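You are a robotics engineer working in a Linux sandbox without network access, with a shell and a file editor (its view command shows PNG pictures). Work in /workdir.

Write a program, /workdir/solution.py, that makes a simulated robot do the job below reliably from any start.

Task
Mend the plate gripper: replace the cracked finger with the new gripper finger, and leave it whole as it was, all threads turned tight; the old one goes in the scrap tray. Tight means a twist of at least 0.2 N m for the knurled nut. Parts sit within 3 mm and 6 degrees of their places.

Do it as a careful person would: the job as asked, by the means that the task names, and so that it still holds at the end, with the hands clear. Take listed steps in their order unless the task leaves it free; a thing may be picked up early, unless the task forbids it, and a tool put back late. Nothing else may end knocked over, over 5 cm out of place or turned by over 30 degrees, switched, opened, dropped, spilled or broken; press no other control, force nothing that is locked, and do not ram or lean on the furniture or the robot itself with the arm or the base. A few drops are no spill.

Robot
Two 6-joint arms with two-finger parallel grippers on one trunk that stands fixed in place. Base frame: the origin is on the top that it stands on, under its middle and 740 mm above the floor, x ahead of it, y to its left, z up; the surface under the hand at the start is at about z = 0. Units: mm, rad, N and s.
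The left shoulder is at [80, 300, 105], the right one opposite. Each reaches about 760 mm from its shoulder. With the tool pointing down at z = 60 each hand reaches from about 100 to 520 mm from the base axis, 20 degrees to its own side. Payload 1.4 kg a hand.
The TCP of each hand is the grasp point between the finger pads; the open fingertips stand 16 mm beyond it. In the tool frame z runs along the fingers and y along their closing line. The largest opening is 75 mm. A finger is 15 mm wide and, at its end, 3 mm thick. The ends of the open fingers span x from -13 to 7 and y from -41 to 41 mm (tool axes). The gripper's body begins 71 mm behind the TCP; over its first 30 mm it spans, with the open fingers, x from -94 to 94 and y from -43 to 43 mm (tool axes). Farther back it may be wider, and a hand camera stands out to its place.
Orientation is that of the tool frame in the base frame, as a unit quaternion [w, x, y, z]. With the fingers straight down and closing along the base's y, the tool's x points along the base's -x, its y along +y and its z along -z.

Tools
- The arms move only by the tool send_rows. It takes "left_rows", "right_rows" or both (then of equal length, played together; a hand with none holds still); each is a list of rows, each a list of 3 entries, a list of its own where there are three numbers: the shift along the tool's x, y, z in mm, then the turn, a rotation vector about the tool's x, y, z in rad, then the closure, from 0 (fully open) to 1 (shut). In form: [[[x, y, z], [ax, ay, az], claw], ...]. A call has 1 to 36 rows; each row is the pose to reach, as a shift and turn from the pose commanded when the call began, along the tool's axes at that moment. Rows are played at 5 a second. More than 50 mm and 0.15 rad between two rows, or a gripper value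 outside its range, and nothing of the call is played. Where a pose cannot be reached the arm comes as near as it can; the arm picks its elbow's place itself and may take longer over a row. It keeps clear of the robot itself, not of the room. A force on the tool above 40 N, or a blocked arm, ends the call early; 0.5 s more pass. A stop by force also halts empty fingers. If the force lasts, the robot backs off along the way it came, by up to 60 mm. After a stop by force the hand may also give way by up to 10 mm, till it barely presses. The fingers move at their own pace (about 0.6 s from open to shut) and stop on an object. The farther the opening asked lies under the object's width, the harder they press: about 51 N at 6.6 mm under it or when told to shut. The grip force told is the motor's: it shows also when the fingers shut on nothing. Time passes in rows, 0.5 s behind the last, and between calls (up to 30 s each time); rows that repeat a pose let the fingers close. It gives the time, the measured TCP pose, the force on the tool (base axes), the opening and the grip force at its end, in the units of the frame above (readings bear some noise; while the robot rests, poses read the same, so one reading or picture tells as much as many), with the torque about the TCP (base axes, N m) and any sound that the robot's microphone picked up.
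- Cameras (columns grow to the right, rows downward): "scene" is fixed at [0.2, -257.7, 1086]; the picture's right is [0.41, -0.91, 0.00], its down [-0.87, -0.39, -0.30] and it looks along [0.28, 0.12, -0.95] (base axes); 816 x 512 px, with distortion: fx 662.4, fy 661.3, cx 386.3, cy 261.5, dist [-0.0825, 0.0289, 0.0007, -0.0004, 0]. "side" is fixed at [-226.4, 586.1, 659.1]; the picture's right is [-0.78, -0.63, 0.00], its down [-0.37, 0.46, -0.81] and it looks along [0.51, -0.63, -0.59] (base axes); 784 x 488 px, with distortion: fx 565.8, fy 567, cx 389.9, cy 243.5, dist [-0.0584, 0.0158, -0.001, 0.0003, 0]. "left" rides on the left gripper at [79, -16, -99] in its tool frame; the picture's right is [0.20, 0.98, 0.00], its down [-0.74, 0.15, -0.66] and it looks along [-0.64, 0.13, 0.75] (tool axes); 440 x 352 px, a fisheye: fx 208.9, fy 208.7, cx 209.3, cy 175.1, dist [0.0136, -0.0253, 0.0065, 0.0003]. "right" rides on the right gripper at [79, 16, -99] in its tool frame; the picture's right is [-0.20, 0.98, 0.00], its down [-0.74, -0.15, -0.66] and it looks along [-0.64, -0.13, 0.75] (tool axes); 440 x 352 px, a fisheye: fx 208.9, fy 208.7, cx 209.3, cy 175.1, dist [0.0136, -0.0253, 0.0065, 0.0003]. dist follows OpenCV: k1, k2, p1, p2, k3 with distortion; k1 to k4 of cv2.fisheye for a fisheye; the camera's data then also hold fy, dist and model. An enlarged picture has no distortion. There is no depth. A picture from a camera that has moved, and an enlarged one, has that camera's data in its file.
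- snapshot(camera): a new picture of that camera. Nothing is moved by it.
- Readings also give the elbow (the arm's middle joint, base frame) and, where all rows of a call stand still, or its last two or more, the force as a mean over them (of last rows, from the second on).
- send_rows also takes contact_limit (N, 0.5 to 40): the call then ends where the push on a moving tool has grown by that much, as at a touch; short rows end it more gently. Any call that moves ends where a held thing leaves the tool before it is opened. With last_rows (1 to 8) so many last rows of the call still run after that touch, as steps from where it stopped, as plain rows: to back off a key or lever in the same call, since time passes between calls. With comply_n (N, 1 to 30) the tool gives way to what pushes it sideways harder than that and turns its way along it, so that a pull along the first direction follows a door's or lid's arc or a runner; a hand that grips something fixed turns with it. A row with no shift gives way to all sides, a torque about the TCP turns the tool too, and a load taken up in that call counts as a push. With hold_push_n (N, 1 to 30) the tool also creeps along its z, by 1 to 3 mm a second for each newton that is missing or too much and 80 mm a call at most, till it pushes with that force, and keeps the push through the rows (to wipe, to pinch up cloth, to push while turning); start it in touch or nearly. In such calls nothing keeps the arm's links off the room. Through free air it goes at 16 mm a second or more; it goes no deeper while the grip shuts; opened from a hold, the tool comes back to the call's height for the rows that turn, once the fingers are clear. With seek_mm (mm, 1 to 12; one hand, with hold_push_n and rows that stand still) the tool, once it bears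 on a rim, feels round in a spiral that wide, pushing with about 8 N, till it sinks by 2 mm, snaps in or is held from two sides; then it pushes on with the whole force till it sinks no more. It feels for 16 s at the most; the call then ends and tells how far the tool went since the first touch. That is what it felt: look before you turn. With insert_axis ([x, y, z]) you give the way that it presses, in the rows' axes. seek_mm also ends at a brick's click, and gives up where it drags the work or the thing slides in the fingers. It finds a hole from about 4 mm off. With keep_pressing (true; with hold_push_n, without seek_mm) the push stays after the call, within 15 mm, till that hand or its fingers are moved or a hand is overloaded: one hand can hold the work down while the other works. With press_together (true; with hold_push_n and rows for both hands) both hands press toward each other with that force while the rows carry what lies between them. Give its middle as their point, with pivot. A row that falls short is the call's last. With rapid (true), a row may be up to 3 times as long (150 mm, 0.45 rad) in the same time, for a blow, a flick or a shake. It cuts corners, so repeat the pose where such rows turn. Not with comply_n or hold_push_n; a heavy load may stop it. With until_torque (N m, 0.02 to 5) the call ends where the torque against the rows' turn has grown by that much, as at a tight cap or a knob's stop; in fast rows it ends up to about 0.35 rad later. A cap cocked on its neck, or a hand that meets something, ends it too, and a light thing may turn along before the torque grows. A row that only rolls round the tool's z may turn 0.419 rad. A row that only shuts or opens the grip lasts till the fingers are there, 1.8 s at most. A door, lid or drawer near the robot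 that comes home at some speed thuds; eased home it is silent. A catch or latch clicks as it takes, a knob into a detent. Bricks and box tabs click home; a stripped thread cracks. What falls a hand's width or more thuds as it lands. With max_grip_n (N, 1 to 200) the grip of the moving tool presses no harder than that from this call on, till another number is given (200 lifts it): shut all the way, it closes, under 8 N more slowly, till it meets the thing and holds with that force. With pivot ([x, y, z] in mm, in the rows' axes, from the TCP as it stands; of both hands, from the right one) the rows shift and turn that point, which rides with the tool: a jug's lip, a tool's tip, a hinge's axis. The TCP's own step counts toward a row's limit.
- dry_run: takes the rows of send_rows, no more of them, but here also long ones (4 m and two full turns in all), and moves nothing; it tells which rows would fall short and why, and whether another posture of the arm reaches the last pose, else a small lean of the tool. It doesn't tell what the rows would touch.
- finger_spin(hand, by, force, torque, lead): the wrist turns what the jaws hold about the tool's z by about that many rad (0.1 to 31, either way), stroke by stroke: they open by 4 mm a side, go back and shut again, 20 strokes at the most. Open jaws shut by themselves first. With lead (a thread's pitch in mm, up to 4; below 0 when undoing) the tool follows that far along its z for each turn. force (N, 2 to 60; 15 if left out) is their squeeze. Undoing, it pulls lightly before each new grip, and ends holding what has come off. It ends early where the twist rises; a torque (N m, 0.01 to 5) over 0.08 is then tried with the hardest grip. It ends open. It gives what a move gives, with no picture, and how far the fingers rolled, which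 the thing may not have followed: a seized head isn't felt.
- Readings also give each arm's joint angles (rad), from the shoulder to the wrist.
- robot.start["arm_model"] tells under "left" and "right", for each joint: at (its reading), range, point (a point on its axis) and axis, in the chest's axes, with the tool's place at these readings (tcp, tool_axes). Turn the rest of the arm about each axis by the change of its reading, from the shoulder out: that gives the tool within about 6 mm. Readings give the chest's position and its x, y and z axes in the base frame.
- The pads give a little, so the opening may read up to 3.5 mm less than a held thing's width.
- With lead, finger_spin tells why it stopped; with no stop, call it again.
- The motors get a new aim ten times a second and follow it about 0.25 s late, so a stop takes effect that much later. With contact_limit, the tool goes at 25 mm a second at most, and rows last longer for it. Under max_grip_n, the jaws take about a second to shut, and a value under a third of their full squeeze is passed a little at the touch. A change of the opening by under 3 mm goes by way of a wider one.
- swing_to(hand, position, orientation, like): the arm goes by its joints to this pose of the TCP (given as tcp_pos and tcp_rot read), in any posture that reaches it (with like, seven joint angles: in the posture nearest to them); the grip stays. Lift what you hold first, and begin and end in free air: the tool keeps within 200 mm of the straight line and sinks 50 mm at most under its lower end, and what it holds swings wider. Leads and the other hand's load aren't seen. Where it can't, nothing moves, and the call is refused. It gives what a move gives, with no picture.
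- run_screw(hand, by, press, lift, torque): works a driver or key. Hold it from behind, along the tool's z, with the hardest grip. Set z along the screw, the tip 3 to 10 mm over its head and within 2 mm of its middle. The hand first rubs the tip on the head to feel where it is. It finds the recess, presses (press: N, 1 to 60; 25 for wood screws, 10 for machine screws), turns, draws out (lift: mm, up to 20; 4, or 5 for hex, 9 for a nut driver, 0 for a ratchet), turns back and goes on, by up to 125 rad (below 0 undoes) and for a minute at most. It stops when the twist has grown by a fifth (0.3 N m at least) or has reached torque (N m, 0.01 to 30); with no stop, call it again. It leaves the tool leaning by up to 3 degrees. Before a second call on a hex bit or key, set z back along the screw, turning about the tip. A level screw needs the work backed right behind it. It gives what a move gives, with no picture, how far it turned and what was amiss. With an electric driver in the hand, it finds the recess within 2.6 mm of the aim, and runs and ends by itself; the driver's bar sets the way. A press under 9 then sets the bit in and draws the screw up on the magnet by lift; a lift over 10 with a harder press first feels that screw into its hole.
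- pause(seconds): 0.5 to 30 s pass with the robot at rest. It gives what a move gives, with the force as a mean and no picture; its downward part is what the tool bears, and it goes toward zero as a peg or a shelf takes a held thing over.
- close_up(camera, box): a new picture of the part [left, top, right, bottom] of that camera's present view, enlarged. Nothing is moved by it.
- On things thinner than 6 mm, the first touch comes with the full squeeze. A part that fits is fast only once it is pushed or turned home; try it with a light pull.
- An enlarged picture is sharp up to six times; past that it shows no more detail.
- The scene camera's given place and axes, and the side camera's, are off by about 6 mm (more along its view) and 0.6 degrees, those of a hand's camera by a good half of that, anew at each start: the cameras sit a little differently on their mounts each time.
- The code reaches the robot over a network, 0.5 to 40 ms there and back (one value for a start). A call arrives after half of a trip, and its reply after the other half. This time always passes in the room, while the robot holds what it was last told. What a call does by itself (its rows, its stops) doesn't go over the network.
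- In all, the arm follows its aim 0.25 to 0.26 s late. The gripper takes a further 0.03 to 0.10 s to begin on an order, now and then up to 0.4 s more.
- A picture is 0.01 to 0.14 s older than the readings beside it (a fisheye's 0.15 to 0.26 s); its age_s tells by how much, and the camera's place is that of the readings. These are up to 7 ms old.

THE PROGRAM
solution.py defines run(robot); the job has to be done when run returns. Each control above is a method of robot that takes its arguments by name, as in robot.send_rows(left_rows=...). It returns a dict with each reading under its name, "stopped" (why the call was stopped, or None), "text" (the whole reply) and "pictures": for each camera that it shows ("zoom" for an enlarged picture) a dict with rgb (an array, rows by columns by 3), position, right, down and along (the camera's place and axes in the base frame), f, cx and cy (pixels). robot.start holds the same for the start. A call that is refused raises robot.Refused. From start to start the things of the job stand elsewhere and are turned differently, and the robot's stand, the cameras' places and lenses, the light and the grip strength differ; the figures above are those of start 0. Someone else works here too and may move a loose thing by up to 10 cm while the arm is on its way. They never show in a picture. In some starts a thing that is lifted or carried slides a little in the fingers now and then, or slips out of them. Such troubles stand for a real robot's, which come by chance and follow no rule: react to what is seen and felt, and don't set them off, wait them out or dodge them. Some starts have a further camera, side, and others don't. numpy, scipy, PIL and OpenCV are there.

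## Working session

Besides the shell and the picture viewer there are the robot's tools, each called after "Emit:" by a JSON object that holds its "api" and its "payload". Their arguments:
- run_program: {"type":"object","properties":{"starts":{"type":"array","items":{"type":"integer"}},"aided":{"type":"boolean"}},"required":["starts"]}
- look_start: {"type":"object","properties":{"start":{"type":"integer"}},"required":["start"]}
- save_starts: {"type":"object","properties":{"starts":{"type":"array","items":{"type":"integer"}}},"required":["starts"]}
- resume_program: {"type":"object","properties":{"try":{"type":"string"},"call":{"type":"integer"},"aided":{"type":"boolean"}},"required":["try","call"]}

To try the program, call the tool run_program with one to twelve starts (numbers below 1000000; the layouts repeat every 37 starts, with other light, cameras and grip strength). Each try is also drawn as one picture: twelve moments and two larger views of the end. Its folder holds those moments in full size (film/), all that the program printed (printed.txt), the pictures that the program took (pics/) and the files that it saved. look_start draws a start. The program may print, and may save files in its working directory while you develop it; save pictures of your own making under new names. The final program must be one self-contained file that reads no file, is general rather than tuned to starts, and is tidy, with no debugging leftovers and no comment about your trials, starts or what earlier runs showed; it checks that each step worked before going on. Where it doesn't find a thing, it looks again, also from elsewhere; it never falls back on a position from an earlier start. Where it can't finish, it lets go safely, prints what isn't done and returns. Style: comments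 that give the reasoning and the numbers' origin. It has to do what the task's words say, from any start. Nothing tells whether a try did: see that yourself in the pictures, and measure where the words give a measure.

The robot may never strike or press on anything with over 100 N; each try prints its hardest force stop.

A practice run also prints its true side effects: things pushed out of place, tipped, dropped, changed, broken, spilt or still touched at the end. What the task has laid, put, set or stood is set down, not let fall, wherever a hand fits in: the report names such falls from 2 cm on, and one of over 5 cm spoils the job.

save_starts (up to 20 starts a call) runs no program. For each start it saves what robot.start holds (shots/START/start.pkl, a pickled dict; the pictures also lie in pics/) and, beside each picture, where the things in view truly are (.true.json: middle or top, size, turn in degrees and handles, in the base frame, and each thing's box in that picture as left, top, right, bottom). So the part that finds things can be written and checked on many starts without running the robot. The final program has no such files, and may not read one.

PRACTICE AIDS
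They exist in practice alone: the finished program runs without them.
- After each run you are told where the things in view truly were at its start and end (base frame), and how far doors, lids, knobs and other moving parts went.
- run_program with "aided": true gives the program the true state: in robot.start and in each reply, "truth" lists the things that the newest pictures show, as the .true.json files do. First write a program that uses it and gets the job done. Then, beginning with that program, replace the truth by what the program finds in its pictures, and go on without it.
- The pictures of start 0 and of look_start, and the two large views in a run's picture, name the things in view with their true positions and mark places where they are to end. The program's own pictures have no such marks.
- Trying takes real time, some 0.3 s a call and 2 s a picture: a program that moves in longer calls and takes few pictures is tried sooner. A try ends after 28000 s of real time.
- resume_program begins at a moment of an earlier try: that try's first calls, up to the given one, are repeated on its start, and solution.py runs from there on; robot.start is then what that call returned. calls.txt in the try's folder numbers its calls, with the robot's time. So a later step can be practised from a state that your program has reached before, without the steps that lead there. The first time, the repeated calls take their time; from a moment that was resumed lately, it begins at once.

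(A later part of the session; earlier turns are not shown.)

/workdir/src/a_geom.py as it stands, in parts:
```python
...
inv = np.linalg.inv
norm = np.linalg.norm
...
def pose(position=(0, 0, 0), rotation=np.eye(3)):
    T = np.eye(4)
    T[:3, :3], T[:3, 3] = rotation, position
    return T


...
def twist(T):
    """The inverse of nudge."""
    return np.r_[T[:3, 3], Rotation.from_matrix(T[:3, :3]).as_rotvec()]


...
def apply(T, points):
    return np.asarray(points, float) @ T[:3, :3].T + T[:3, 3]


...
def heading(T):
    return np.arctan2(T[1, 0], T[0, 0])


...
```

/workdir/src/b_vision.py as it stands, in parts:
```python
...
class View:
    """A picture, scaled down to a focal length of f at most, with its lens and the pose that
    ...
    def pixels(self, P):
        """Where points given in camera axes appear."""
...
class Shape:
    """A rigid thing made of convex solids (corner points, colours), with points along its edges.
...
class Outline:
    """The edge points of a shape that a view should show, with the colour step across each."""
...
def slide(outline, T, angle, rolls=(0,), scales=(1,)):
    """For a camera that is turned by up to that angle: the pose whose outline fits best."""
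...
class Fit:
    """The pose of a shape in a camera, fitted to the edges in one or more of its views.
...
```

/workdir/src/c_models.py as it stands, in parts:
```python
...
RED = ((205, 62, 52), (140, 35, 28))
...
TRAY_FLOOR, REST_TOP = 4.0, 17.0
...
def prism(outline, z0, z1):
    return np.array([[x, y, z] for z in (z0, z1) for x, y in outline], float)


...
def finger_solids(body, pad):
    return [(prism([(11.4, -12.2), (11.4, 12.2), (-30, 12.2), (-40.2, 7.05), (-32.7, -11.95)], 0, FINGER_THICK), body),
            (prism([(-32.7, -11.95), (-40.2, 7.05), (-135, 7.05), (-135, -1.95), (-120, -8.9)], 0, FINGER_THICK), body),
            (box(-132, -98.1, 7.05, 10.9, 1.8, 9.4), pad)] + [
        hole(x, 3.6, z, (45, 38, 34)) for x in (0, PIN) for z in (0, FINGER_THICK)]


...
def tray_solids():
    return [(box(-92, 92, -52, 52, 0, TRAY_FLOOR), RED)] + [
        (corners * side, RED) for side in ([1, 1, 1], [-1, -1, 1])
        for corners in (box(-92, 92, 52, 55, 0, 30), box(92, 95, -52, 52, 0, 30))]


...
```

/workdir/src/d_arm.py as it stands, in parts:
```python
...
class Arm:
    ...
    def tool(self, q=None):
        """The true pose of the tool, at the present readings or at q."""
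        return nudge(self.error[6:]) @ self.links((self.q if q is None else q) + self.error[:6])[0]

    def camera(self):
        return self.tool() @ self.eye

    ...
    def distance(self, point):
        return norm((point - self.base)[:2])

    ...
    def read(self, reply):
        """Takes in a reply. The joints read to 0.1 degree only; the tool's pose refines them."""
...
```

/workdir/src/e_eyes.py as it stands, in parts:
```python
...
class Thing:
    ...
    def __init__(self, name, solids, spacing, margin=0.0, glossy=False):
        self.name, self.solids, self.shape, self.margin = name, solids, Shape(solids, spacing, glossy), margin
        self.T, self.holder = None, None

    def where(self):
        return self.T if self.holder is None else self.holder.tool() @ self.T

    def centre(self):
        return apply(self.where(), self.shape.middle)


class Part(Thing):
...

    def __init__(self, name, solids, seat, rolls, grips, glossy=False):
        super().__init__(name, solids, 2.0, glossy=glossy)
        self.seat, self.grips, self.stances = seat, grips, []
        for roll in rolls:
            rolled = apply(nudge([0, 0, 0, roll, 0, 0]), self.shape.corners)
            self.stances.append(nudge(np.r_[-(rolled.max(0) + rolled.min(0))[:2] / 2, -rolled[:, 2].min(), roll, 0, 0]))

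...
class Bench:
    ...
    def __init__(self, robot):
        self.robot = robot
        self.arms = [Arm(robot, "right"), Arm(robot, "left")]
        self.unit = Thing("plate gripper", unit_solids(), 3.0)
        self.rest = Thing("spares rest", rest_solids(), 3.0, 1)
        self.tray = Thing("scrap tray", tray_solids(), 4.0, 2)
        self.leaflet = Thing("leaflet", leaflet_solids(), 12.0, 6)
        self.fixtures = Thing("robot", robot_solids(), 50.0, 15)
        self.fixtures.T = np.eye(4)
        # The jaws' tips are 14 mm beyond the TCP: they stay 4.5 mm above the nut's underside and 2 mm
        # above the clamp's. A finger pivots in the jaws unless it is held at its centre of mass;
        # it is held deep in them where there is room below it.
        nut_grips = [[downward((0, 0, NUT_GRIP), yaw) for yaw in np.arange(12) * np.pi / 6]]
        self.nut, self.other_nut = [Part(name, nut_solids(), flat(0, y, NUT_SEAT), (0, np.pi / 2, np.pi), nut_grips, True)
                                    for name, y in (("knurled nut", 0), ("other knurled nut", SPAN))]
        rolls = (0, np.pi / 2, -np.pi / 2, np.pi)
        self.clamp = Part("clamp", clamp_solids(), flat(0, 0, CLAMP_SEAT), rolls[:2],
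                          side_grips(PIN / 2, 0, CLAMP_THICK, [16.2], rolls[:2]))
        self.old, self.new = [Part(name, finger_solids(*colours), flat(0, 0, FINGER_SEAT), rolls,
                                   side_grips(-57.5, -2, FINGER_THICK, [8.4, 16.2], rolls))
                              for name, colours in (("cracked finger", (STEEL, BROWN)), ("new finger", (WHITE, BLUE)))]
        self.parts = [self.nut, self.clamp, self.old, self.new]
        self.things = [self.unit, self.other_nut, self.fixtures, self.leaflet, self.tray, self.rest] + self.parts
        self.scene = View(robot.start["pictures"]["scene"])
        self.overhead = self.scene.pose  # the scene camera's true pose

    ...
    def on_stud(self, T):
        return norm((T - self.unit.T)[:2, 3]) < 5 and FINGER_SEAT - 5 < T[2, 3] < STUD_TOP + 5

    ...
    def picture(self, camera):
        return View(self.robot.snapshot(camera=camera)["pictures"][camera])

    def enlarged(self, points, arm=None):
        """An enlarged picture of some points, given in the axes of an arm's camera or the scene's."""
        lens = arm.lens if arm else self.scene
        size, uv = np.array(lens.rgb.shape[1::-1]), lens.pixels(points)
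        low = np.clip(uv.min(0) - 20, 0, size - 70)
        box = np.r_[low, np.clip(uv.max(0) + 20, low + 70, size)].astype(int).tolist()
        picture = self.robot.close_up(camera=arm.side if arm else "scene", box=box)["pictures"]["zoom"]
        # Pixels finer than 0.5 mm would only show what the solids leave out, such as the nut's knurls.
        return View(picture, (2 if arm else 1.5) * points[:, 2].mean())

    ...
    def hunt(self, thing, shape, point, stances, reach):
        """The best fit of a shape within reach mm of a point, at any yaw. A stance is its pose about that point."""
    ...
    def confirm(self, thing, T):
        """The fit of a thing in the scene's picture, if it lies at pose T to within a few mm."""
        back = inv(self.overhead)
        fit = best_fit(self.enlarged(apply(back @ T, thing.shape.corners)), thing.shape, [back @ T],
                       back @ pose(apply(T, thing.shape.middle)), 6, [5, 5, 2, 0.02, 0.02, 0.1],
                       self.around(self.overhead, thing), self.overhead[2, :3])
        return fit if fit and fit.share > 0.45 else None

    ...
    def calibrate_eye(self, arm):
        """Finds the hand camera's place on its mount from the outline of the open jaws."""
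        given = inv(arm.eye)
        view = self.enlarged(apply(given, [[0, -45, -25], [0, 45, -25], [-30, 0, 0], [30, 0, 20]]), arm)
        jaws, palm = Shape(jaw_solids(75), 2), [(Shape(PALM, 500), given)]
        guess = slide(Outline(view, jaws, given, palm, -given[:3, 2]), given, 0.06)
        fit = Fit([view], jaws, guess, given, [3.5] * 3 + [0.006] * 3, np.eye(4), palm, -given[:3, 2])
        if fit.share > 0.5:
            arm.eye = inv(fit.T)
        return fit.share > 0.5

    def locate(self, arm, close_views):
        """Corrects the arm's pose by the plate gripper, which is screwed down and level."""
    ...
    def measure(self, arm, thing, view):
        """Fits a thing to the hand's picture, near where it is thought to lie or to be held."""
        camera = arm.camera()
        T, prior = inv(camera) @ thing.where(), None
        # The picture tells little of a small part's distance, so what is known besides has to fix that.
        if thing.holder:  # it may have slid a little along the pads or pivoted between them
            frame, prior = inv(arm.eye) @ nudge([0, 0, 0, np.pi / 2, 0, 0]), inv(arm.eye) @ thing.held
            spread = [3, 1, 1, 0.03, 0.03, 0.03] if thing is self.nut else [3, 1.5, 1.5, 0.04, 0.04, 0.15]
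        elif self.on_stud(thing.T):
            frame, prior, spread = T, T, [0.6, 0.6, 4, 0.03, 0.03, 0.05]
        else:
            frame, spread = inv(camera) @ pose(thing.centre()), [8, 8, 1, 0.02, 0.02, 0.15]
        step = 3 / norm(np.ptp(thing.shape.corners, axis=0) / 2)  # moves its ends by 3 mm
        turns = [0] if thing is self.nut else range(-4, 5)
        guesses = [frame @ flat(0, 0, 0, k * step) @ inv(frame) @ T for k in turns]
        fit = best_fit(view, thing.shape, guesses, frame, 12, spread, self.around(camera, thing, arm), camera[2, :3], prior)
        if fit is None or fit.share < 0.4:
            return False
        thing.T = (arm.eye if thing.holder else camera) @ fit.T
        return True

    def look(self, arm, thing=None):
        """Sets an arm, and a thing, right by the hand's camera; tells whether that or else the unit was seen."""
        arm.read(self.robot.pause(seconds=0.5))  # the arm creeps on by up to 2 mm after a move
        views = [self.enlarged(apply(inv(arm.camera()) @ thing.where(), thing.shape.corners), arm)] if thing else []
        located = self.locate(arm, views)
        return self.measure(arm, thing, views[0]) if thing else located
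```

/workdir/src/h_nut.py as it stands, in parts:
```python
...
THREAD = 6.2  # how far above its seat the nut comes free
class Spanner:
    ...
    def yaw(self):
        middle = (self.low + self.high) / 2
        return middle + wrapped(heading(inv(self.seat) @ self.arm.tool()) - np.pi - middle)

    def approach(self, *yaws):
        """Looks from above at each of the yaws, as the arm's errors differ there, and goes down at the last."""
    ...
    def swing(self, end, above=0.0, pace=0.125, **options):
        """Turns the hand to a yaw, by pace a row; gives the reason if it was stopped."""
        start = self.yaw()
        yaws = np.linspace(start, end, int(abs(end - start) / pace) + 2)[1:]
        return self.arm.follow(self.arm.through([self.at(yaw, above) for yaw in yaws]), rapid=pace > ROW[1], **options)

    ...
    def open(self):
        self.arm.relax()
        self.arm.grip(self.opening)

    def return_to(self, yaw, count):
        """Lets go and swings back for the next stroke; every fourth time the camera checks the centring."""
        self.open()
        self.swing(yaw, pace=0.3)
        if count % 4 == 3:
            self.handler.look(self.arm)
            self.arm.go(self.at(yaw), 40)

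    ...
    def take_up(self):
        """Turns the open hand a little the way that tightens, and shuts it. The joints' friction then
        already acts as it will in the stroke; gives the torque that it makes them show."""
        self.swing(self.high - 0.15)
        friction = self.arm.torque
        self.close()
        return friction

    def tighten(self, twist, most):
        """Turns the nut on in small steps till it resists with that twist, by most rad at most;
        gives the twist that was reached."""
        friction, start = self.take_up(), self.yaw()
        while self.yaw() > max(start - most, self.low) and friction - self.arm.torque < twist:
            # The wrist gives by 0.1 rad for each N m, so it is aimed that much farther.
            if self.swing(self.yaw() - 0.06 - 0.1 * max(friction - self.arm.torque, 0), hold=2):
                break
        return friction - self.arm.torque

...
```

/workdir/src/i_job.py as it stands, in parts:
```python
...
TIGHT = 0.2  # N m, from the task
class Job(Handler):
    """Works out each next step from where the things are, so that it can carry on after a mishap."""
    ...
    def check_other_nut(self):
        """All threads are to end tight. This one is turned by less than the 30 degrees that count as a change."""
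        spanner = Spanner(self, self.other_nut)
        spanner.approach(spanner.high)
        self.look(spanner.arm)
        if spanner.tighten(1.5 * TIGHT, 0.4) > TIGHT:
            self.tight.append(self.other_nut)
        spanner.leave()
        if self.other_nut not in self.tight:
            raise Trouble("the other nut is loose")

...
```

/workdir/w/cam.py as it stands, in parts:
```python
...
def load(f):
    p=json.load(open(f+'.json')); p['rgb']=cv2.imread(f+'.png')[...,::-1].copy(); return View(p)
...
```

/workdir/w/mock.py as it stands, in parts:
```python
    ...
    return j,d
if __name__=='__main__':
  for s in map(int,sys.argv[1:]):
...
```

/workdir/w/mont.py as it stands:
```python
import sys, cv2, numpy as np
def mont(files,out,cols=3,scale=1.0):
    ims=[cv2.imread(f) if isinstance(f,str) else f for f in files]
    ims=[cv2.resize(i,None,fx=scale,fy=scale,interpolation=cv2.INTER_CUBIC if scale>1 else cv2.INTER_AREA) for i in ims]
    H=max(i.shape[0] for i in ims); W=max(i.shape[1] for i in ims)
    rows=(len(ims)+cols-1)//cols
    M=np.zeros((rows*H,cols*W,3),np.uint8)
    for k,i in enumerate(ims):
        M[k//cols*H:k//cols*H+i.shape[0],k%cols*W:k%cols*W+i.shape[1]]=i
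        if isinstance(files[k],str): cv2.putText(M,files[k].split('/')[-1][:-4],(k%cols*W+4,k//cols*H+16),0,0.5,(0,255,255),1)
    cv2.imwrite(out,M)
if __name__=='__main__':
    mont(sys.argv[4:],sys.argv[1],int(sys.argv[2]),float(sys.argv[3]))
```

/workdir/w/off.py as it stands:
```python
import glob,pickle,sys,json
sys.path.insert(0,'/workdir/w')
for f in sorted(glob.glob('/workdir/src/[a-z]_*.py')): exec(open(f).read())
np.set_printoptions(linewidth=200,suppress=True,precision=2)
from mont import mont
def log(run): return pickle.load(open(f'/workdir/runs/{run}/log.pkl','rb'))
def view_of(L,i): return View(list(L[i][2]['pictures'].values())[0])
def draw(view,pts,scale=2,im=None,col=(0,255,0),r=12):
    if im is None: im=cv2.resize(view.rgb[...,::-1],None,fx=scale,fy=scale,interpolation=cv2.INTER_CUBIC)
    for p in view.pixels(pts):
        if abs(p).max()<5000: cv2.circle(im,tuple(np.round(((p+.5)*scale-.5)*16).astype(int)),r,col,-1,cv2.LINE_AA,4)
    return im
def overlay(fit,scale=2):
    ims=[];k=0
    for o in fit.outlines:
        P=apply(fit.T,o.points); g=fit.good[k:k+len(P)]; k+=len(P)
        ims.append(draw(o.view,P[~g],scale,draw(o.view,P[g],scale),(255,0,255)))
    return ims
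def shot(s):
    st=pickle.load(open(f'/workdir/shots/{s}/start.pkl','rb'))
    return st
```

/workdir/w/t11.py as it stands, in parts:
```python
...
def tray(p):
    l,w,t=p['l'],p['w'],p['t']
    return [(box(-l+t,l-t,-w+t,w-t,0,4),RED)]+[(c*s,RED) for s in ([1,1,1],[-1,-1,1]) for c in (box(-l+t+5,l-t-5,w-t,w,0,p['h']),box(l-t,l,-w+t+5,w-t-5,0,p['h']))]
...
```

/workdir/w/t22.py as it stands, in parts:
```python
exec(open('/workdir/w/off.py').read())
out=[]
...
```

```bash
cd /workdir && python3 - <<'E'
import re
p='src/e_eyes.py'; s=open(p).read()
s=s.replace('''        guess = slide(Outline(view, jaws, given, palm, -given[:3, 2]), given, 0.06)
        fit = Fit([view], jaws, guess, given, [3.5] * 3 + [0.006] * 3, np.eye(4), palm, -given[:3, 2])
        if fit.share > 0.5:
            arm.eye = inv(fit.T)
        return fit.share > 0.5
''','''        # It is off by about 2 mm across its view and 5 mm along it, which is 4 % of the jaws' distance.
        guess = slide(Outline(view, jaws, given, palm, -given[:3, 2]), given, 0.08, scales=np.arange(0.85, 1.16, 0.03))
        fit = Fit([view], jaws, guess, given, [2.5, 2.5, 6] + [0.006] * 3, np.eye(4), palm, -given[:3, 2])
        if fit.share > 0.75:  # one jaw alone would give a half
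            arm.eye = inv(fit.T)
        return fit.share > 0.75
''')
open(p,'w').write(s)
E
cat > w/t23.py <<'E'
# replay of measure() on logged looks, variants of the edge strength
exec(open('/workdir/w/off.py').read())
import sys
def cases(run):
    L=log(run)
    class R: start=L[0][2]
    j=Job(R()); out=[]
    for i,(n,k,r) in enumerate(L):
        if n=='close_up' and k['camera']!='scene' and '_arms' in r and L[i-1][0]=='pause':
            a=['right','left'].index(k['camera']); tool,eye,op=r['_arms'][a]; cam=tool@eye; lens=j.arms[a].lens
            for t,(_,T) in zip(j.things,r['_things']):
                if T is None: continue
                size=np.array(lens.rgb.shape[1::-1]); uv=lens.pixels(apply(inv(cam)@T,t.shape.corners))
                low=np.clip(uv.min(0)-20,0,size-70); b=np.r_[low,np.clip(uv.max(0)+20,low+70,size)].astype(int)
                if abs(b-k['box']).max()<2: out.append((i,t))
    return L,j,out
def setup(L,j,i,thing):
    n,k,r=L[i]; a=['right','left'].index(k['camera']); tool,eye,op=r['_arms'][a]; arm=j.arms[a]
    st=[tool]; arm.tool=lambda q=None: st[0]; arm.eye=eye; arm.opening=op; arm.calibrated=True
    arm.learn=lambda t,n: st.__setitem__(0,t)
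    for t,(_,T) in zip(j.things,r['_things']): t.T=T; t.holder=None
    if L[i-1][2][k['camera']+'_grip_force']>20: thing.T=thing.held=inv(tool)@thing.T; thing.holder=arm
    view=View(r['pictures']['zoom'],2*apply(inv(tool@eye)@thing.where(),thing.shape.corners)[:,2].mean())
    if L[i+1][0]=='snapshot':
        j.picture=lambda c: View(L[i+1][2]['pictures'][c]); j.locate(arm,[view])
    return arm,view
FIT=[None]; _b=best_fit
def best_fit(*a,**k): FIT[0]=_b(*a,**k); return FIT[0]
def wshare(f):
    w=np.minimum(np.concatenate([o.size for o in f.outlines]),1.0); return (w*f.good).sum()/w.sum()
if __name__=='__main__':
  for run in sys.argv[1:]:
    L,j,C=cases(run); print(run)
    for i,t in C:
        if 'nut' in t.name or i>700: continue
        arm,view=setup(L,j,i,t); T0=t.T.copy(); line='%d %s %s'%(i,t.name[:5],'H' if t.holder else ' '); res=[]
        for gl in (False,True):
            t.shape.glossy=gl; t.T=T0.copy(); j.measure(arm,t,view); f=FIT[0]; res.append(f.T)
            line+=' | %.2f w%.2f'%(f.share,wshare(f))
            if not t.holder and not j.on_stud(T0):
                t.T=pose(arm.camera()[:3,0]*[30,30,0])@T0; j.measure(arm,t,view); f=FIT[0]
                if f and f.outlines: line+=' (%.2f w%.2f)'%(f.share,wshare(f))
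        t.shape.glossy=False
        print(line,' diff %.1f'%norm(apply(res[0],t.shape.corners)-apply(res[1],t.shape.corners),axis=1).max())
E
python3 w/t23.py 030_start3 030_start1
```

```text
030_start3
125 clamp   | 0.82 w0.80 | 0.87 w0.85  diff 0.1
136 clamp H | 0.69 w0.67 | 0.81 w0.80  diff 0.2
140 clamp H | 0.74 w0.73 | 0.92 w0.91  diff 0.1
147 clamp   | 0.78 w0.77 (0.10 w0.07) | 0.85 w0.85 (0.23 w0.23)  diff 0.5
152 crack   | 0.54 w0.61 | 0.68 w0.72  diff 0.3
162 crack H | 0.61 w0.67 | 0.78 w0.77  diff 1.4
166 scrap H | 0.54 w0.57 | 0.53 w0.52  diff 2.3
170 crack H | 0.72 w0.75 | 0.75 w0.76  diff 1.5
177 crack   | 0.82 w0.87 (0.23 w0.28) | 0.81 w0.86 (0.24 w0.18)  diff 0.2
182 new f   | 0.38 w0.46 (0.20 w0.23) | 0.70 w0.66 (0.16 w0.12)  diff 3.8
030_start1
112 clamp   | 0.77 w0.75 | 0.81 w0.79  diff 0.5
121 clamp H | 0.82 w0.81 | 0.95 w0.95  diff 0.1
125 clamp H | 0.78 w0.77 | 0.92 w0.92  diff 0.3
132 clamp   | 0.96 w0.96 (0.21 w0.20) | 0.96 w0.96 (0.23 w0.25)  diff 0.1
142 crack   | 0.68 w0.74 | 0.81 w0.84  diff 0.4
153 crack H | 0.77 w0.80 | 0.92 w0.94  diff 0.2
157 scrap H | 0.62 w0.65 | 0.59 w0.63  diff 0.8
161 crack H | 0.85 w0.85 | 0.95 w0.95  diff 0.1
168 crack   | 0.76 w0.75 (0.24 w0.30) | 0.80 w0.80 (0.26 w0.26)  diff 0.5
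174 new f   | 0.60 w0.67 (0.30 w0.34) | 0.80 w0.81 (0.31 w0.35)  diff 0.2
178 new f   | 0.59 w0.67 (0.35 w0.43) | 0.84 w0.85 (0.38 w0.45)  diff 1.3
189 new f H | 0.64 w0.68 | 0.90 w0.93  diff 2.0
193 new f H | 0.76 w0.78 | 0.98 w0.97  diff 0.1
197 new f H | 0.75 w0.76 | 0.99 w0.99  diff 0.3
202 new f H | 0.76 w0.77 | 0.99 w0.99  diff 0.3
207 new f H | 0.89 w0.89 | 1.00 w1.00  diff 0.4
211 new f H | 0.78 w0.78 | 0.96 w0.95  diff 1.8
217 new f   | 0.73 w0.73 | 0.75 w0.75  diff 0.2
222 clamp   | 0.96 w0.96 (0.20 w0.19) | 0.99 w0.99 (0.31 w0.28)  diff 0.2
230 clamp H | 0.80 w0.79 | 0.90 w0.90  diff 0.8
234 clamp H | 0.87 w0.86 | 0.92 w0.91  diff 0.1
238 clamp H | 0.90 w0.89 | 0.95 w0.95  diff 0.1
243 clamp H | 0.85 w0.84 | 0.96 w0.95  diff 0.1
248 clamp H | 0.84 w0.83 | 0.89 w0.89  diff 0.1
252 clamp H | 0.90 w0.89 | 0.87 w0.86  diff 0.3
258 clamp   | 0.94 w0.94 | 0.85 w0.83  diff 0.2
```

```bash
cd /workdir && cat > w/t24.py <<'E'
__name__='x'
exec(open('/workdir/w/t23.py').read())
rows=[[],[]]
for run,ids in (('030_start3',(162,170,182)),('030_start1',(189,211))):
    L,j,C=cases(run)
    for i,t in C:
        if i not in ids: continue
        arm,view=setup(L,j,i,t); T0=t.T.copy()
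        for gl in (False,True):
            t.shape.glossy=gl; t.T=T0.copy(); j.measure(arm,t,view); im=overlay(FIT[0],2)[0]
            rows[gl].append(cv2.resize(im,(int(im.shape[1]*420/im.shape[0]),420),interpolation=cv2.INTER_AREA))
            print(i,gl,twist(inv(T0)@t.T).round(2))
cv2.imwrite('/tmp/m.png',np.vstack([np.hstack(r) for r in rows]))
E
python3 w/t24.py
```

```text
162 False [-0.52  0.53 -0.64  0.04  0.01  0.01]
162 True [-0.04  0.41 -0.07  0.02  0.01  0.  ]
170 False [ 0.08 -0.16  0.16 -0.03 -0.   -0.  ]
170 True [ 0.86  0.28  0.96  0.   -0.01 -0.  ]
182 False [ 0.  0.  0. -0.  0.  0.]
182 True [-0.13 -5.46  0.74  0.    0.01 -0.  ]
189 False [ 0.78  0.06  0.11  0.01 -0.01  0.  ]
189 True [ 1.04  0.02 -0.33  0.01  0.01  0.  ]
211 False [ 0.25  0.11  1.76 -0.   -0.02  0.  ]
211 True [ 0.09  0.04  0.24 -0.   -0.01  0.  ]
```

View /tmp/m.png

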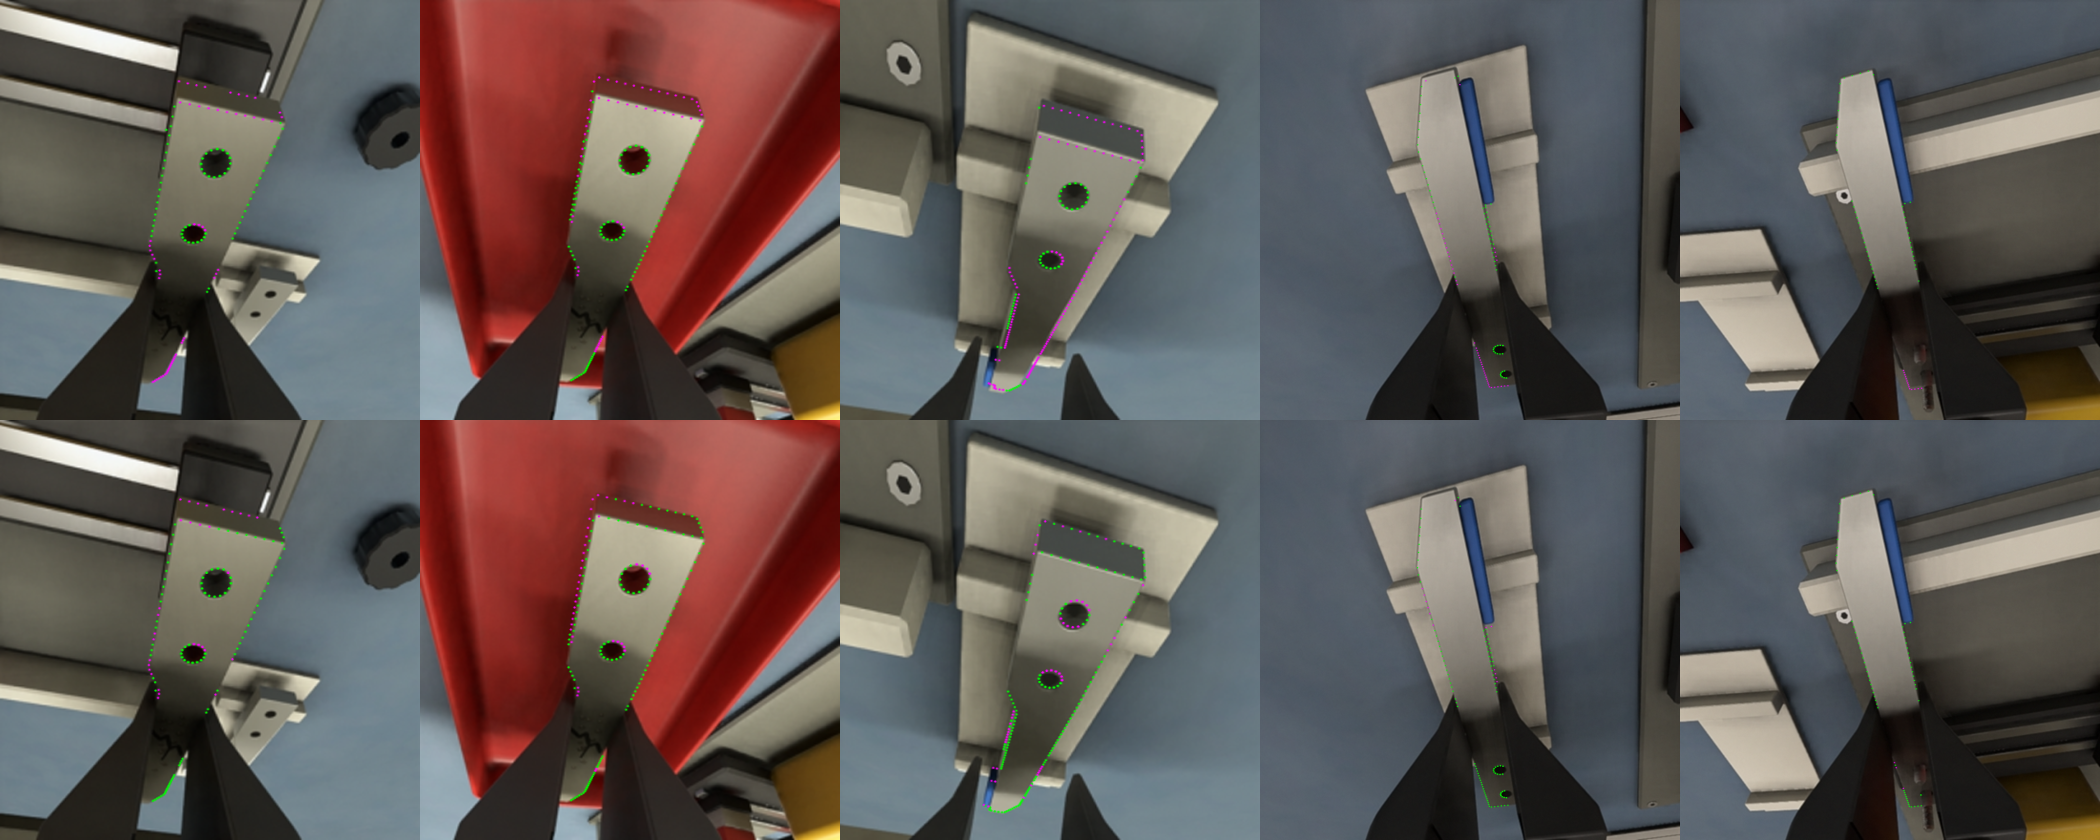

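```bash
cd /workdir && python3 - <<'E'
import json
for t in json.load(open('shots/0/pics/000_scene.true.json'))['things']: print(t['name'],t.get('size'))
E
cat > w/t25.py <<'E'
__name__='x'
exec(open('/workdir/w/t23.py').read())
# replays the survey's scene pictures
for run in ['030_start28','030_start0','030_start1','030_start3','029_start5','026_start16']:
    L=log(run); line=run
    for gl in (False,True):
        class R: start=L[0][2]
        j=Job(R()); j.new.shape.glossy=gl
        ids=[i for i,(n,k,r) in enumerate(L[:40]) if k.get('camera')=='scene' and n=='close_up']
        i=ids[-1]; r=L[i][2]
        if '_things' not in r: continue
        for t,(_,T) in zip(j.things,r['_things']): t.T=T
        j.enlarged=lambda pts,arm=None: View(r['pictures']['zoom'],1.5*pts[:,2].mean())
        f=j.hunt(j.new,j.new.shape,j.rest.T[:3,3]+[0,0,REST_TOP],j.new.stances[:1],10)
        T=j.overhead@f.T
        line+=' | %.2f %d %s %.0f'%(f.share,f.count,apply(T,j.new.shape.middle).round(),np.degrees(heading(T)))
    print(line,[(t['centre'],t['yaw']) for t in L[0][2].get('truth',[]) if t['name']=='gripper finger' and t['centre'][2]<30])
E
python3 w/t25.py
for e in 11.4 10.9; do sed "s/(11.4, -12.2), (11.4, 12.2)/($e, -12.2), ($e, 12.2)/" -i src/c_models.py; python3 w/t23.py 030_start3 030_start28 | grep -E "crack|new f" | awk -F'|' '{split($3,a," "); printf "%s ",a[1]}'; echo; sed "s/($e, -12.2), ($e, 12.2)/(11.4, -12.2), (11.4, 12.2)/" -i src/c_models.py; done
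```

```text
gripper finger [24.0, 147.0, 11.0]
finger clamp [26.0, 44.0, 10.0]
gripper finger [24.0, 147.0, 11.0]
finger clamp [26.0, 44.0, 10.0]
knurled nut [27.0, 27.0, 17.0]
knurled nut [27.0, 27.0, 17.0]
cracked finger [24.0, 147.0, 11.0]
scrap [104.0, 184.0]
scrap tray [110.0, 190.0, 30.0]
leaflet [420.0, 193.0, 265.0]
spares rest [60.0, 150.0, 17.0]
030_start28 | 0.70 211 [179. -83.  20.] -29 | 0.70 212 [179. -83.  20.] -29 [([167.0, -82.0, 23.0], -120.0)]
030_start0 | 0.70 218 [ 254. -193.   21.] -33 | 0.72 224 [ 254. -193.   21.] -33 [([261.0, -190.0, 23.0], -122.0)]
030_start1 | 0.79 138 [ 309. -197.   22.] -7 | 0.79 138 [ 309. -197.   22.] -7 [([302.0, -218.0, 23.0], -97.0)]
030_start3 | 0.72 188 [577.  97.  21.] 133 | 0.67 173 [577.  97.  21.] 133 [([576.0, 91.0, 23.0], 43.0)]
029_start5 | 0.72 227 [ 299. -174.   21.] -27 | 0.76 238 [ 299. -174.   21.] -27 [([299.0, -172.0, 23.0], -117.0)]
026_start16 [([270.0, -160.0, 23.0], -65.0)]
0.68 0.78 0.75 0.81 0.70 0.88 0.88 0.88 0.83 0.84 0.85 0.88 0.89 0.67 0.73 0.82 0.71 0.65 0.74 0.82 0.90 0.91 0.88 0.90 0.84 
0.55 0.75 0.75 0.82 0.72 0.87 0.87 0.89 0.83 0.82 0.84 0.85 0.89 0.67 0.66 0.80 0.70 0.64 0.74 0.61 0.91 0.88 0.84 0.91 0.82 
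```

```bash
cd /workdir && python3 - <<'E'
def sub(p,a,b):
    s=open(p).read(); assert s.count(a)==1,(p,a,s.count(a)); open(p,'w').write(s.replace(a,b))
sub('src/e_eyes.py','''    def __init__(self, name, solids, seat, rolls, grips, glossy=False):
        super().__init__(name, solids, 2.0, glossy=glossy)''','''    def __init__(self, name, solids, seat, rolls, grips):
        super().__init__(name, solids, 2.0, glossy=True)''')
sub('src/e_eyes.py','(0, np.pi / 2, np.pi), nut_grips, True)','(0, np.pi / 2, np.pi), nut_grips)')
sub('src/e_eyes.py','if fit is None or fit.share < 0.4:','if fit is None or fit.share < 0.45:')
s=open('src/h_nut.py').read()
a=s.index('    def tighten(')
s=s[:a]+'''    def tighten(self, friction, twist, steps):
        """Turns the held nut on in small steps till it resists with that twist; gives the twist that was reached."""
        for _ in range(steps):
            # The wrist gives by 0.1 rad for each N m, so it is aimed that much farther.
            goal = self.yaw() - 0.06 - 0.1 * max(friction - self.arm.torque, 0)
            if friction - self.arm.torque >= twist or goal < self.low - 0.1 or self.swing(goal, hold=2):
                break
        return friction - self.arm.torque

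    def do_up(self, twist):
        """Turns the nut on till it resists with that twist; tells whether it came to that."""
        self.approach(self.low, self.high)
        self.handler.look(self.arm)
        for count in range(int((THREAD + 3) / self.rise)):
            friction = self.take_up()
            for _ in range(4):
                # Aimed 4 mm low, the hand presses lightly, so that the thread takes.
                if self.yaw() < self.low + 0.1 or not self.swing(self.low, -4, until_torque=twist):
                    break
                # A stop also comes of a joint that changes its way, so the twist is then measured at rest.
                if self.tighten(friction, twist, 6) >= twist:
                    return True
            self.height = max(self.height - self.rise, 0)
            self.return_to(self.high, count)
        return False
'''
open('src/h_nut.py','w').write(s)
sub('src/i_job.py','spanner.tighten(1.5 * TIGHT, 0.4) > TIGHT','spanner.tighten(spanner.take_up(), 1.5 * TIGHT, 6) > TIGHT')
E
cat > w/t26.py <<'E'
__name__='x'
exec(open('/workdir/w/t23.py').read())
for run in ['030_start28','030_start0','030_start1','030_start3','029_start5']:
    L,j,C=cases(run); line=run
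    for top,side in ((RED[0],RED[1]),((180,50,42),)*2):
        j.tray.shape=Shape([(c,(top,side)) for c,_ in tray_solids()],4.0)
        for i,t in C:
            if t is not j.tray: continue
            arm,view=setup(L,j,i,t); t.T=t.where(); t.holder=None
            if 1:
                T=inv(arm.camera())@t.T; j.old.T=inv(arm.tool())@j.old.T; j.old.holder=arm
            j.measure(arm,t,view); f=FIT[0]; line+=' | hand %.2f %d %s'%(f.share,f.count,t.T[:3,3].round(1)); j.old.holder=None
            cv2.imwrite('/tmp/t_%s_%d.png'%(run,top[0]),overlay(f,1)[0])
        for i,(n,k,r) in enumerate(L):
            if n=='close_up' and k['camera']=='scene' and i>20:
                for t,(_,T) in zip(j.things,r['_things']): t.T=T; t.holder=None
                if j.tray.T is None: continue
                uv=j.scene.pixels(apply(inv(j.overhead),j.tray.centre())); b=np.array(k['box'])
                if norm(uv-(b[:2]+b[2:])/2)<15 and min(b[2:]-b[:2])>100:
                    j.enlarged=lambda pts,arm=None: View(r['pictures']['zoom'],1.5*pts[:,2].mean())
                    j.confirm(j.tray,j.tray.T); line+=' sc %.2f'%FIT[0].share
    print(line)
E
python3 w/t26.py; python3 w/mont.py /tmp/m.png 4 0.6 /tmp/t_030_start0_205.png /tmp/t_030_start0_180.png /tmp/t_030_start3_205.png /tmp/t_030_start3_180.png
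```

```text
030_start28 | hand 0.52 178 [272.1 300.3  -2.5] sc 0.66 sc 0.67 sc 0.65 sc 0.67 sc 0.67 sc 0.69 | hand 0.74 87 [273.5 300.3  -3.7] sc 0.62 sc 0.63 sc 0.62 sc 0.63 sc 0.63 sc 0.57
030_start0 | hand 0.47 159 [318.5 233.7   4.5] | hand 0.65 73 [319.  234.2   4.6]
030_start1 | hand 0.62 190 [222.3 172.9  -0.5] | hand 0.93 115 [222.5 174.1  -2.7]
030_start3 | hand 0.48 157 [224.9  32.6  -3.5] sc 0.42 | hand 0.82 113 [224.6  31.6  -5.9] sc 0.40
029_start5
```

View /tmp/m.png

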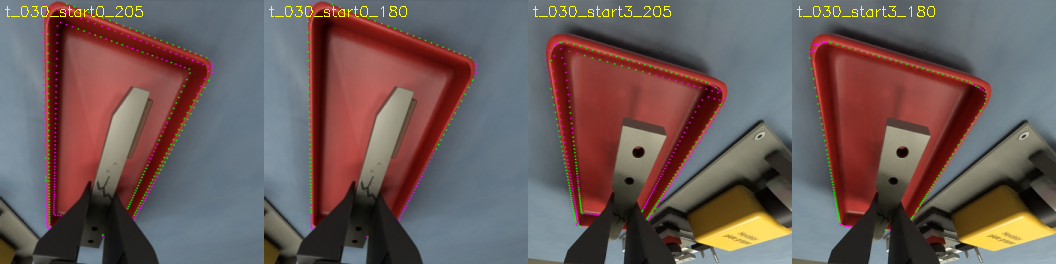

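```bash
cd /workdir && python3 w/mont.py /tmp/m.png 3 1.3 /tmp/t_030_start3_180.png /tmp/t_030_start1_180.png /tmp/t_030_start28_180.png; grep -n "scrap tray" runs/030_start3/printed.txt runs/030_start1/printed.txt | cut -c1-200
```

```text
runs/030_start3/printed.txt:4:   fit003 [11] hunt scrap tray 0.66/211 d [0. 0. 0.] [0. 0. 0.]
runs/030_start3/printed.txt:61:   fit033 [167] measure scrap tray 0.55/177 d [ 3.6  1.3 -2.3] [ 0.8 -0.3  0.2]
runs/030_start3/printed.txt:75:   fit041 [186] confirm scrap tray 0.43/164 d [-2.2 -5.7 -1.6] [ 2.4 -1.7 -0.1]
runs/030_start3/printed.txt:80:!! Trouble the scrap tray was not found again in review review t 326.0
runs/030_start3/printed.txt:81:Stopped: the scrap tray was not found again
runs/030_start1/printed.txt:4:   fit003 [12] hunt scrap tray 0.66/254 d [0. 0. 0.] [0. 0. 0.]
runs/030_start1/printed.txt:58:   fit032 [158] measure scrap tray 0.55/170 d [ 1.1 -0.2  0.7] [-0.2  0.3 -0.1]
```

View /tmp/m.png

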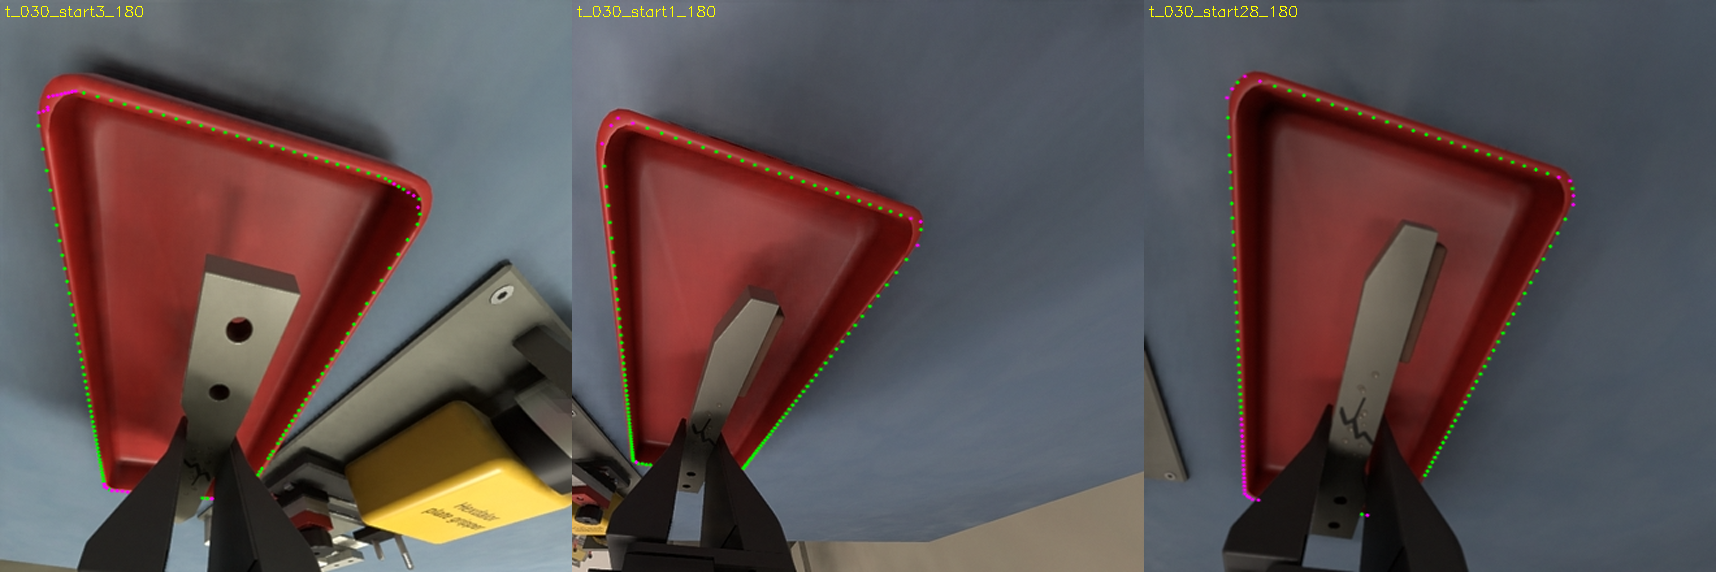

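```bash
cd /workdir && python3 w/mont.py /tmp/m.png 2 1.0 runs/030_start3/fit003.jpg runs/030_start3/fit041.jpg; python3 - <<'E'
import pickle
L=pickle.load(open('/workdir/runs/030_start3/log.pkl','rb'))
last=None
for i,(n,k,r) in enumerate(L):
    for t in r.get('truth',[]) if isinstance(r,dict) else []:
        if t['name']=='scrap tray' and (t['centre'],t['yaw'])!=last: last=(t['centre'],t['yaw']); print(i,n,last,r.get('left_tcp_pos'),r.get('left_contact_force'),r.get('left_gripper_width'))
for i in range(166,178):
    n,k,r=L[i]; print(i,n,r.get('left_tcp_pos'),r.get('left_contact_force'),r.get('left_gripper_width'),[ (t['centre'],t.get('tilt')) for t in r.get('truth',[]) if t['name']=='cracked finger'])
E
```

```text
0 start ([218.0, 27.0, 15.0], 62.0) [397.4, 293.6, 111.4] [0.8, -0.5, -0.4] 74.9
174 send_rows ([214.0, 20.0, 15.0], 62.0) [210.2, 29.4, 23.4] [-0.4, -0.5, 1.8] 36.3
166 close_up None None None [([217.0, 28.0, 58.0], 3)]
167 snapshot None None None [([217.0, 28.0, 58.0], 3)]
168 send_rows [211.0, 28.1, 37.5] [0.5, 0.2, 2.6] 17.1 [([218.0, 26.0, 32.0], 3)]
169 pause [210.8, 28.3, 37.2] [1.3, -0.5, 3.3] 17.1 [([217.0, 26.0, 32.0], 3)]
170 close_up None None None [([217.0, 26.0, 32.0], 3)]
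171 snapshot None None None [([217.0, 26.0, 32.0], 3)]
172 send_rows [210.3, 29.3, 22.4] [0.5, -3.4, 9.0] 17.1 [([216.0, 26.0, 17.0], 3)]
173 send_rows [209.9, 28.8, 22.9] [0.3, -0.3, 2.7] 17.1 [([216.0, 26.0, 17.0], 2)]
174 send_rows [210.2, 29.4, 23.4] [-0.4, -0.5, 1.8] 36.3 [([214.0, 22.0, 10.0], 0)]
175 send_rows [212.2, 26.1, 46.6] [-0.4, 0.0, -3.7] 36.3 [([214.0, 22.0, 10.0], 0)]
176 pause [211.9, 26.6, 46.7] [-0.8, -1.4, -3.5] 36.3 [([214.0, 22.0, 10.0], 0)]
177 close_up None None None [([214.0, 22.0, 10.0], 0)]
```

View /tmp/m.png

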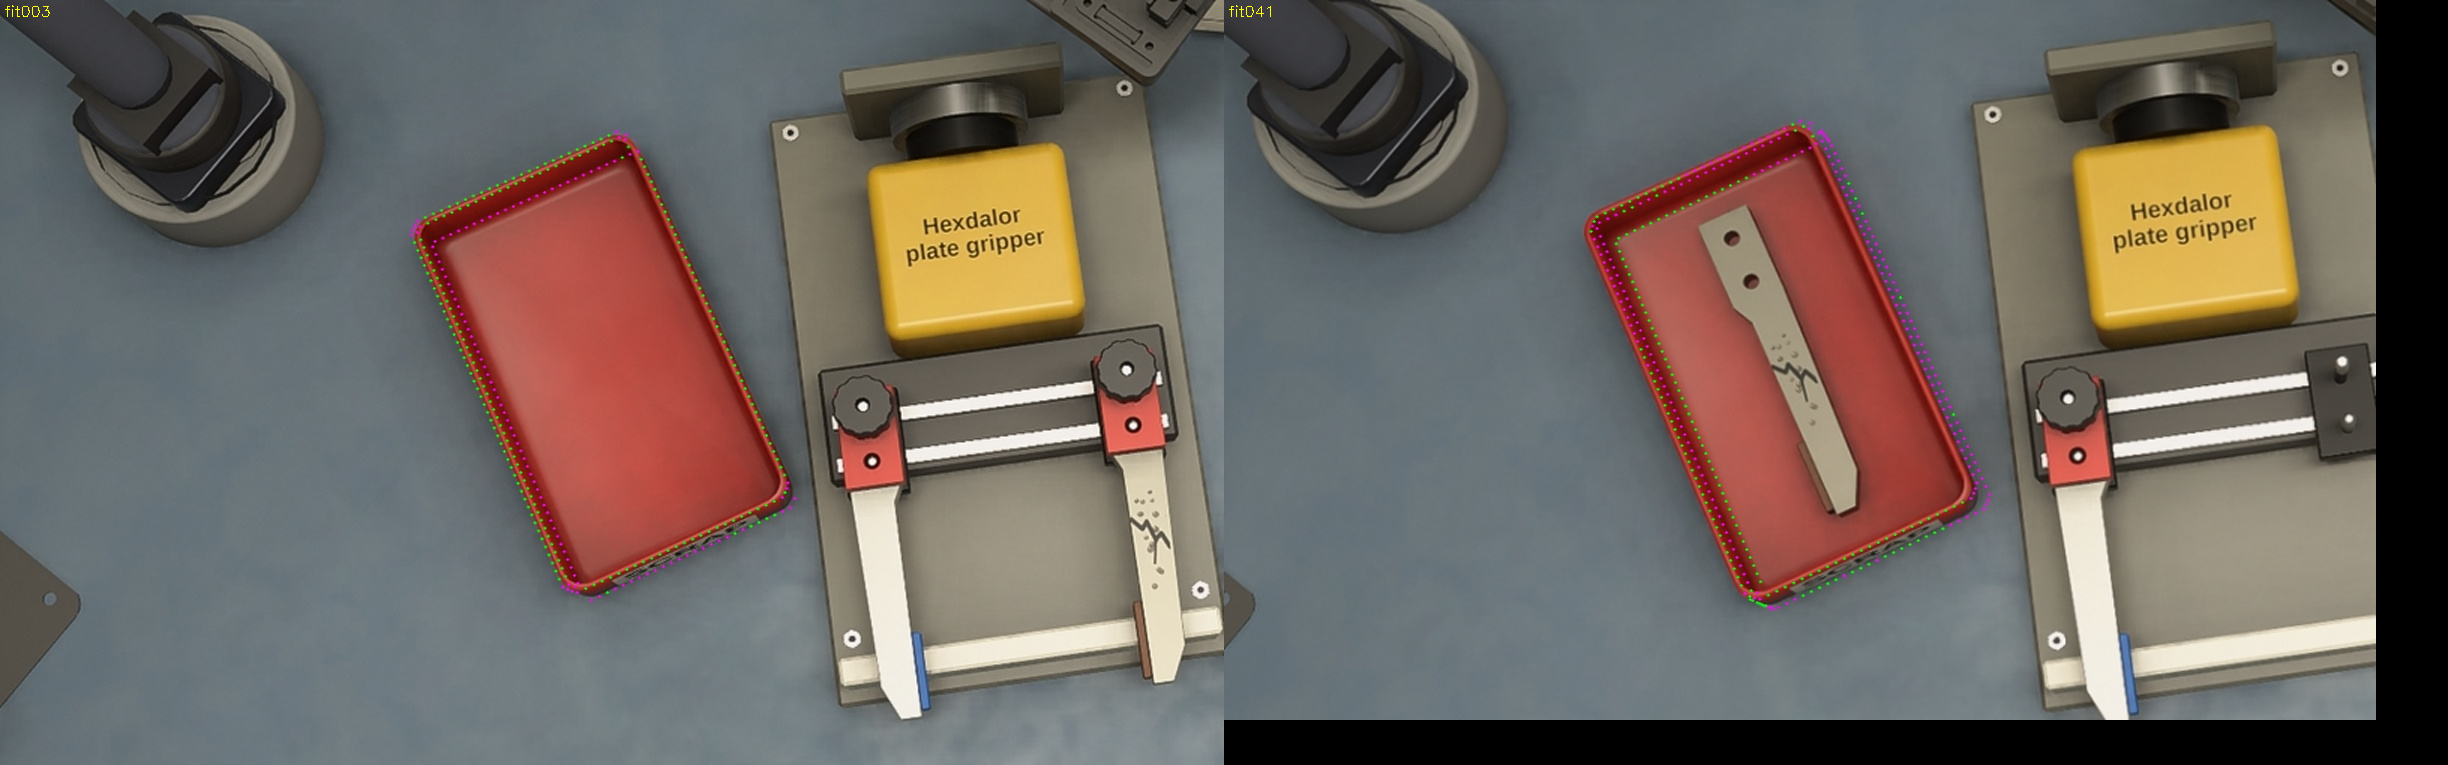

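```bash
cd /workdir && cat > w/ed.py <<'E'
def sub(p,a,b):
    p='/workdir/src/'+[f for f in __import__('os').listdir('/workdir/src') if f.startswith(p)][0] if '/' not in p else p
    s=open(p).read(); assert s.count(a)==1,(p,a,s.count(a)); open(p,'w').write(s.replace(a,b))
def between(p,a,b,new):
    """replaces from a up to (not including) b"""
    p='/workdir/src/'+[f for f in __import__('os').listdir('/workdir/src') if f.startswith(p)][0] if '/' not in p else p
    s=open(p).read(); assert s.count(a)==1,(p,a,s.count(a)); i=s.index(a); k=s.index(b,i+1) if b else len(s)
    open(p,'w').write(s[:i]+new+s[k:])
E
python3 - <<'E'
exec(open('/workdir/w/ed.py').read())
between('c_','def tray_solids','def leaflet_solids','''def tray_solids():
    """Its walls lean outward by 3 mm, and its corners are cut."""
    def ring(inset, z):
        corner = np.array([[95, 49], [89, 55]]) - inset * np.array([[1, 0.4], [0.4, 1]])
        return prism(np.vstack([corner, corner[::-1] * [-1, 1], -corner, corner[::-1] * [1, -1]]), z, z)[:8]

    rings = np.array([ring(0, 30), ring(3, 30), ring(3, 0), ring(6, 0)])
    return [(prism(rings[3, :, :2], 0, TRAY_FLOOR), RED)] + [(rings[:, [k - 1, k]].reshape(-1, 3), RED) for k in range(8)]


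''')
E
sed -i 's/for top,side in .*/for top,side in ((RED[0],RED[1]),):/' w/t26.py; python3 w/t26.py; cat > w/t27.py <<'E'
__name__='x'
exec(open('/workdir/w/t23.py').read())
for run in ['030_start28','030_start0','030_start1','030_start3','029_start5']:
    L=log(run); line=run
    class R: start=L[0][2]
    j=Job(R())
    for i,(n,k,r) in enumerate(L[:20]):
        if n=='close_up' and k['camera']=='scene':
            th=dict(r['_things'])
            if th['scrap tray'] is None and dict(L[i+2][2].get('_things',[('scrap tray',None)]))['scrap tray'] is not None:
                for t,(_,T) in zip(j.things,L[i+2][2]['_things']): t.T=T
                j.enlarged=lambda pts,arm=None: View(r['pictures']['zoom'],1.5*pts[:,2].mean())
                f=j.hunt(j.tray,j.tray.shape,j.tray.T[:3,3]+[0,0,15],[pose((0,0,-15))],40); line+=' %.2f %d'%(f.share,f.count); cv2.imwrite('/tmp/s_%s.png'%run,overlay(f,1.5)[0])
    print(line)
E
python3 w/t27.py;  python3 w/mont.py /tmp/m.png 3 0.7 /tmp/t_030_start0_205.png /tmp/t_030_start3_205.png /tmp/t_030_start1_205.png
```

```text
030_start28 sc 0.74 sc 0.73 sc 0.73 sc 0.73 sc 0.74 sc 0.76
030_start0
030_start1
030_start3 sc 0.61
029_start5
030_start28 0.78 224
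030_start0 0.82 327
030_start1 0.72 268
030_start3 0.70 277
029_start5 0.86 329
```

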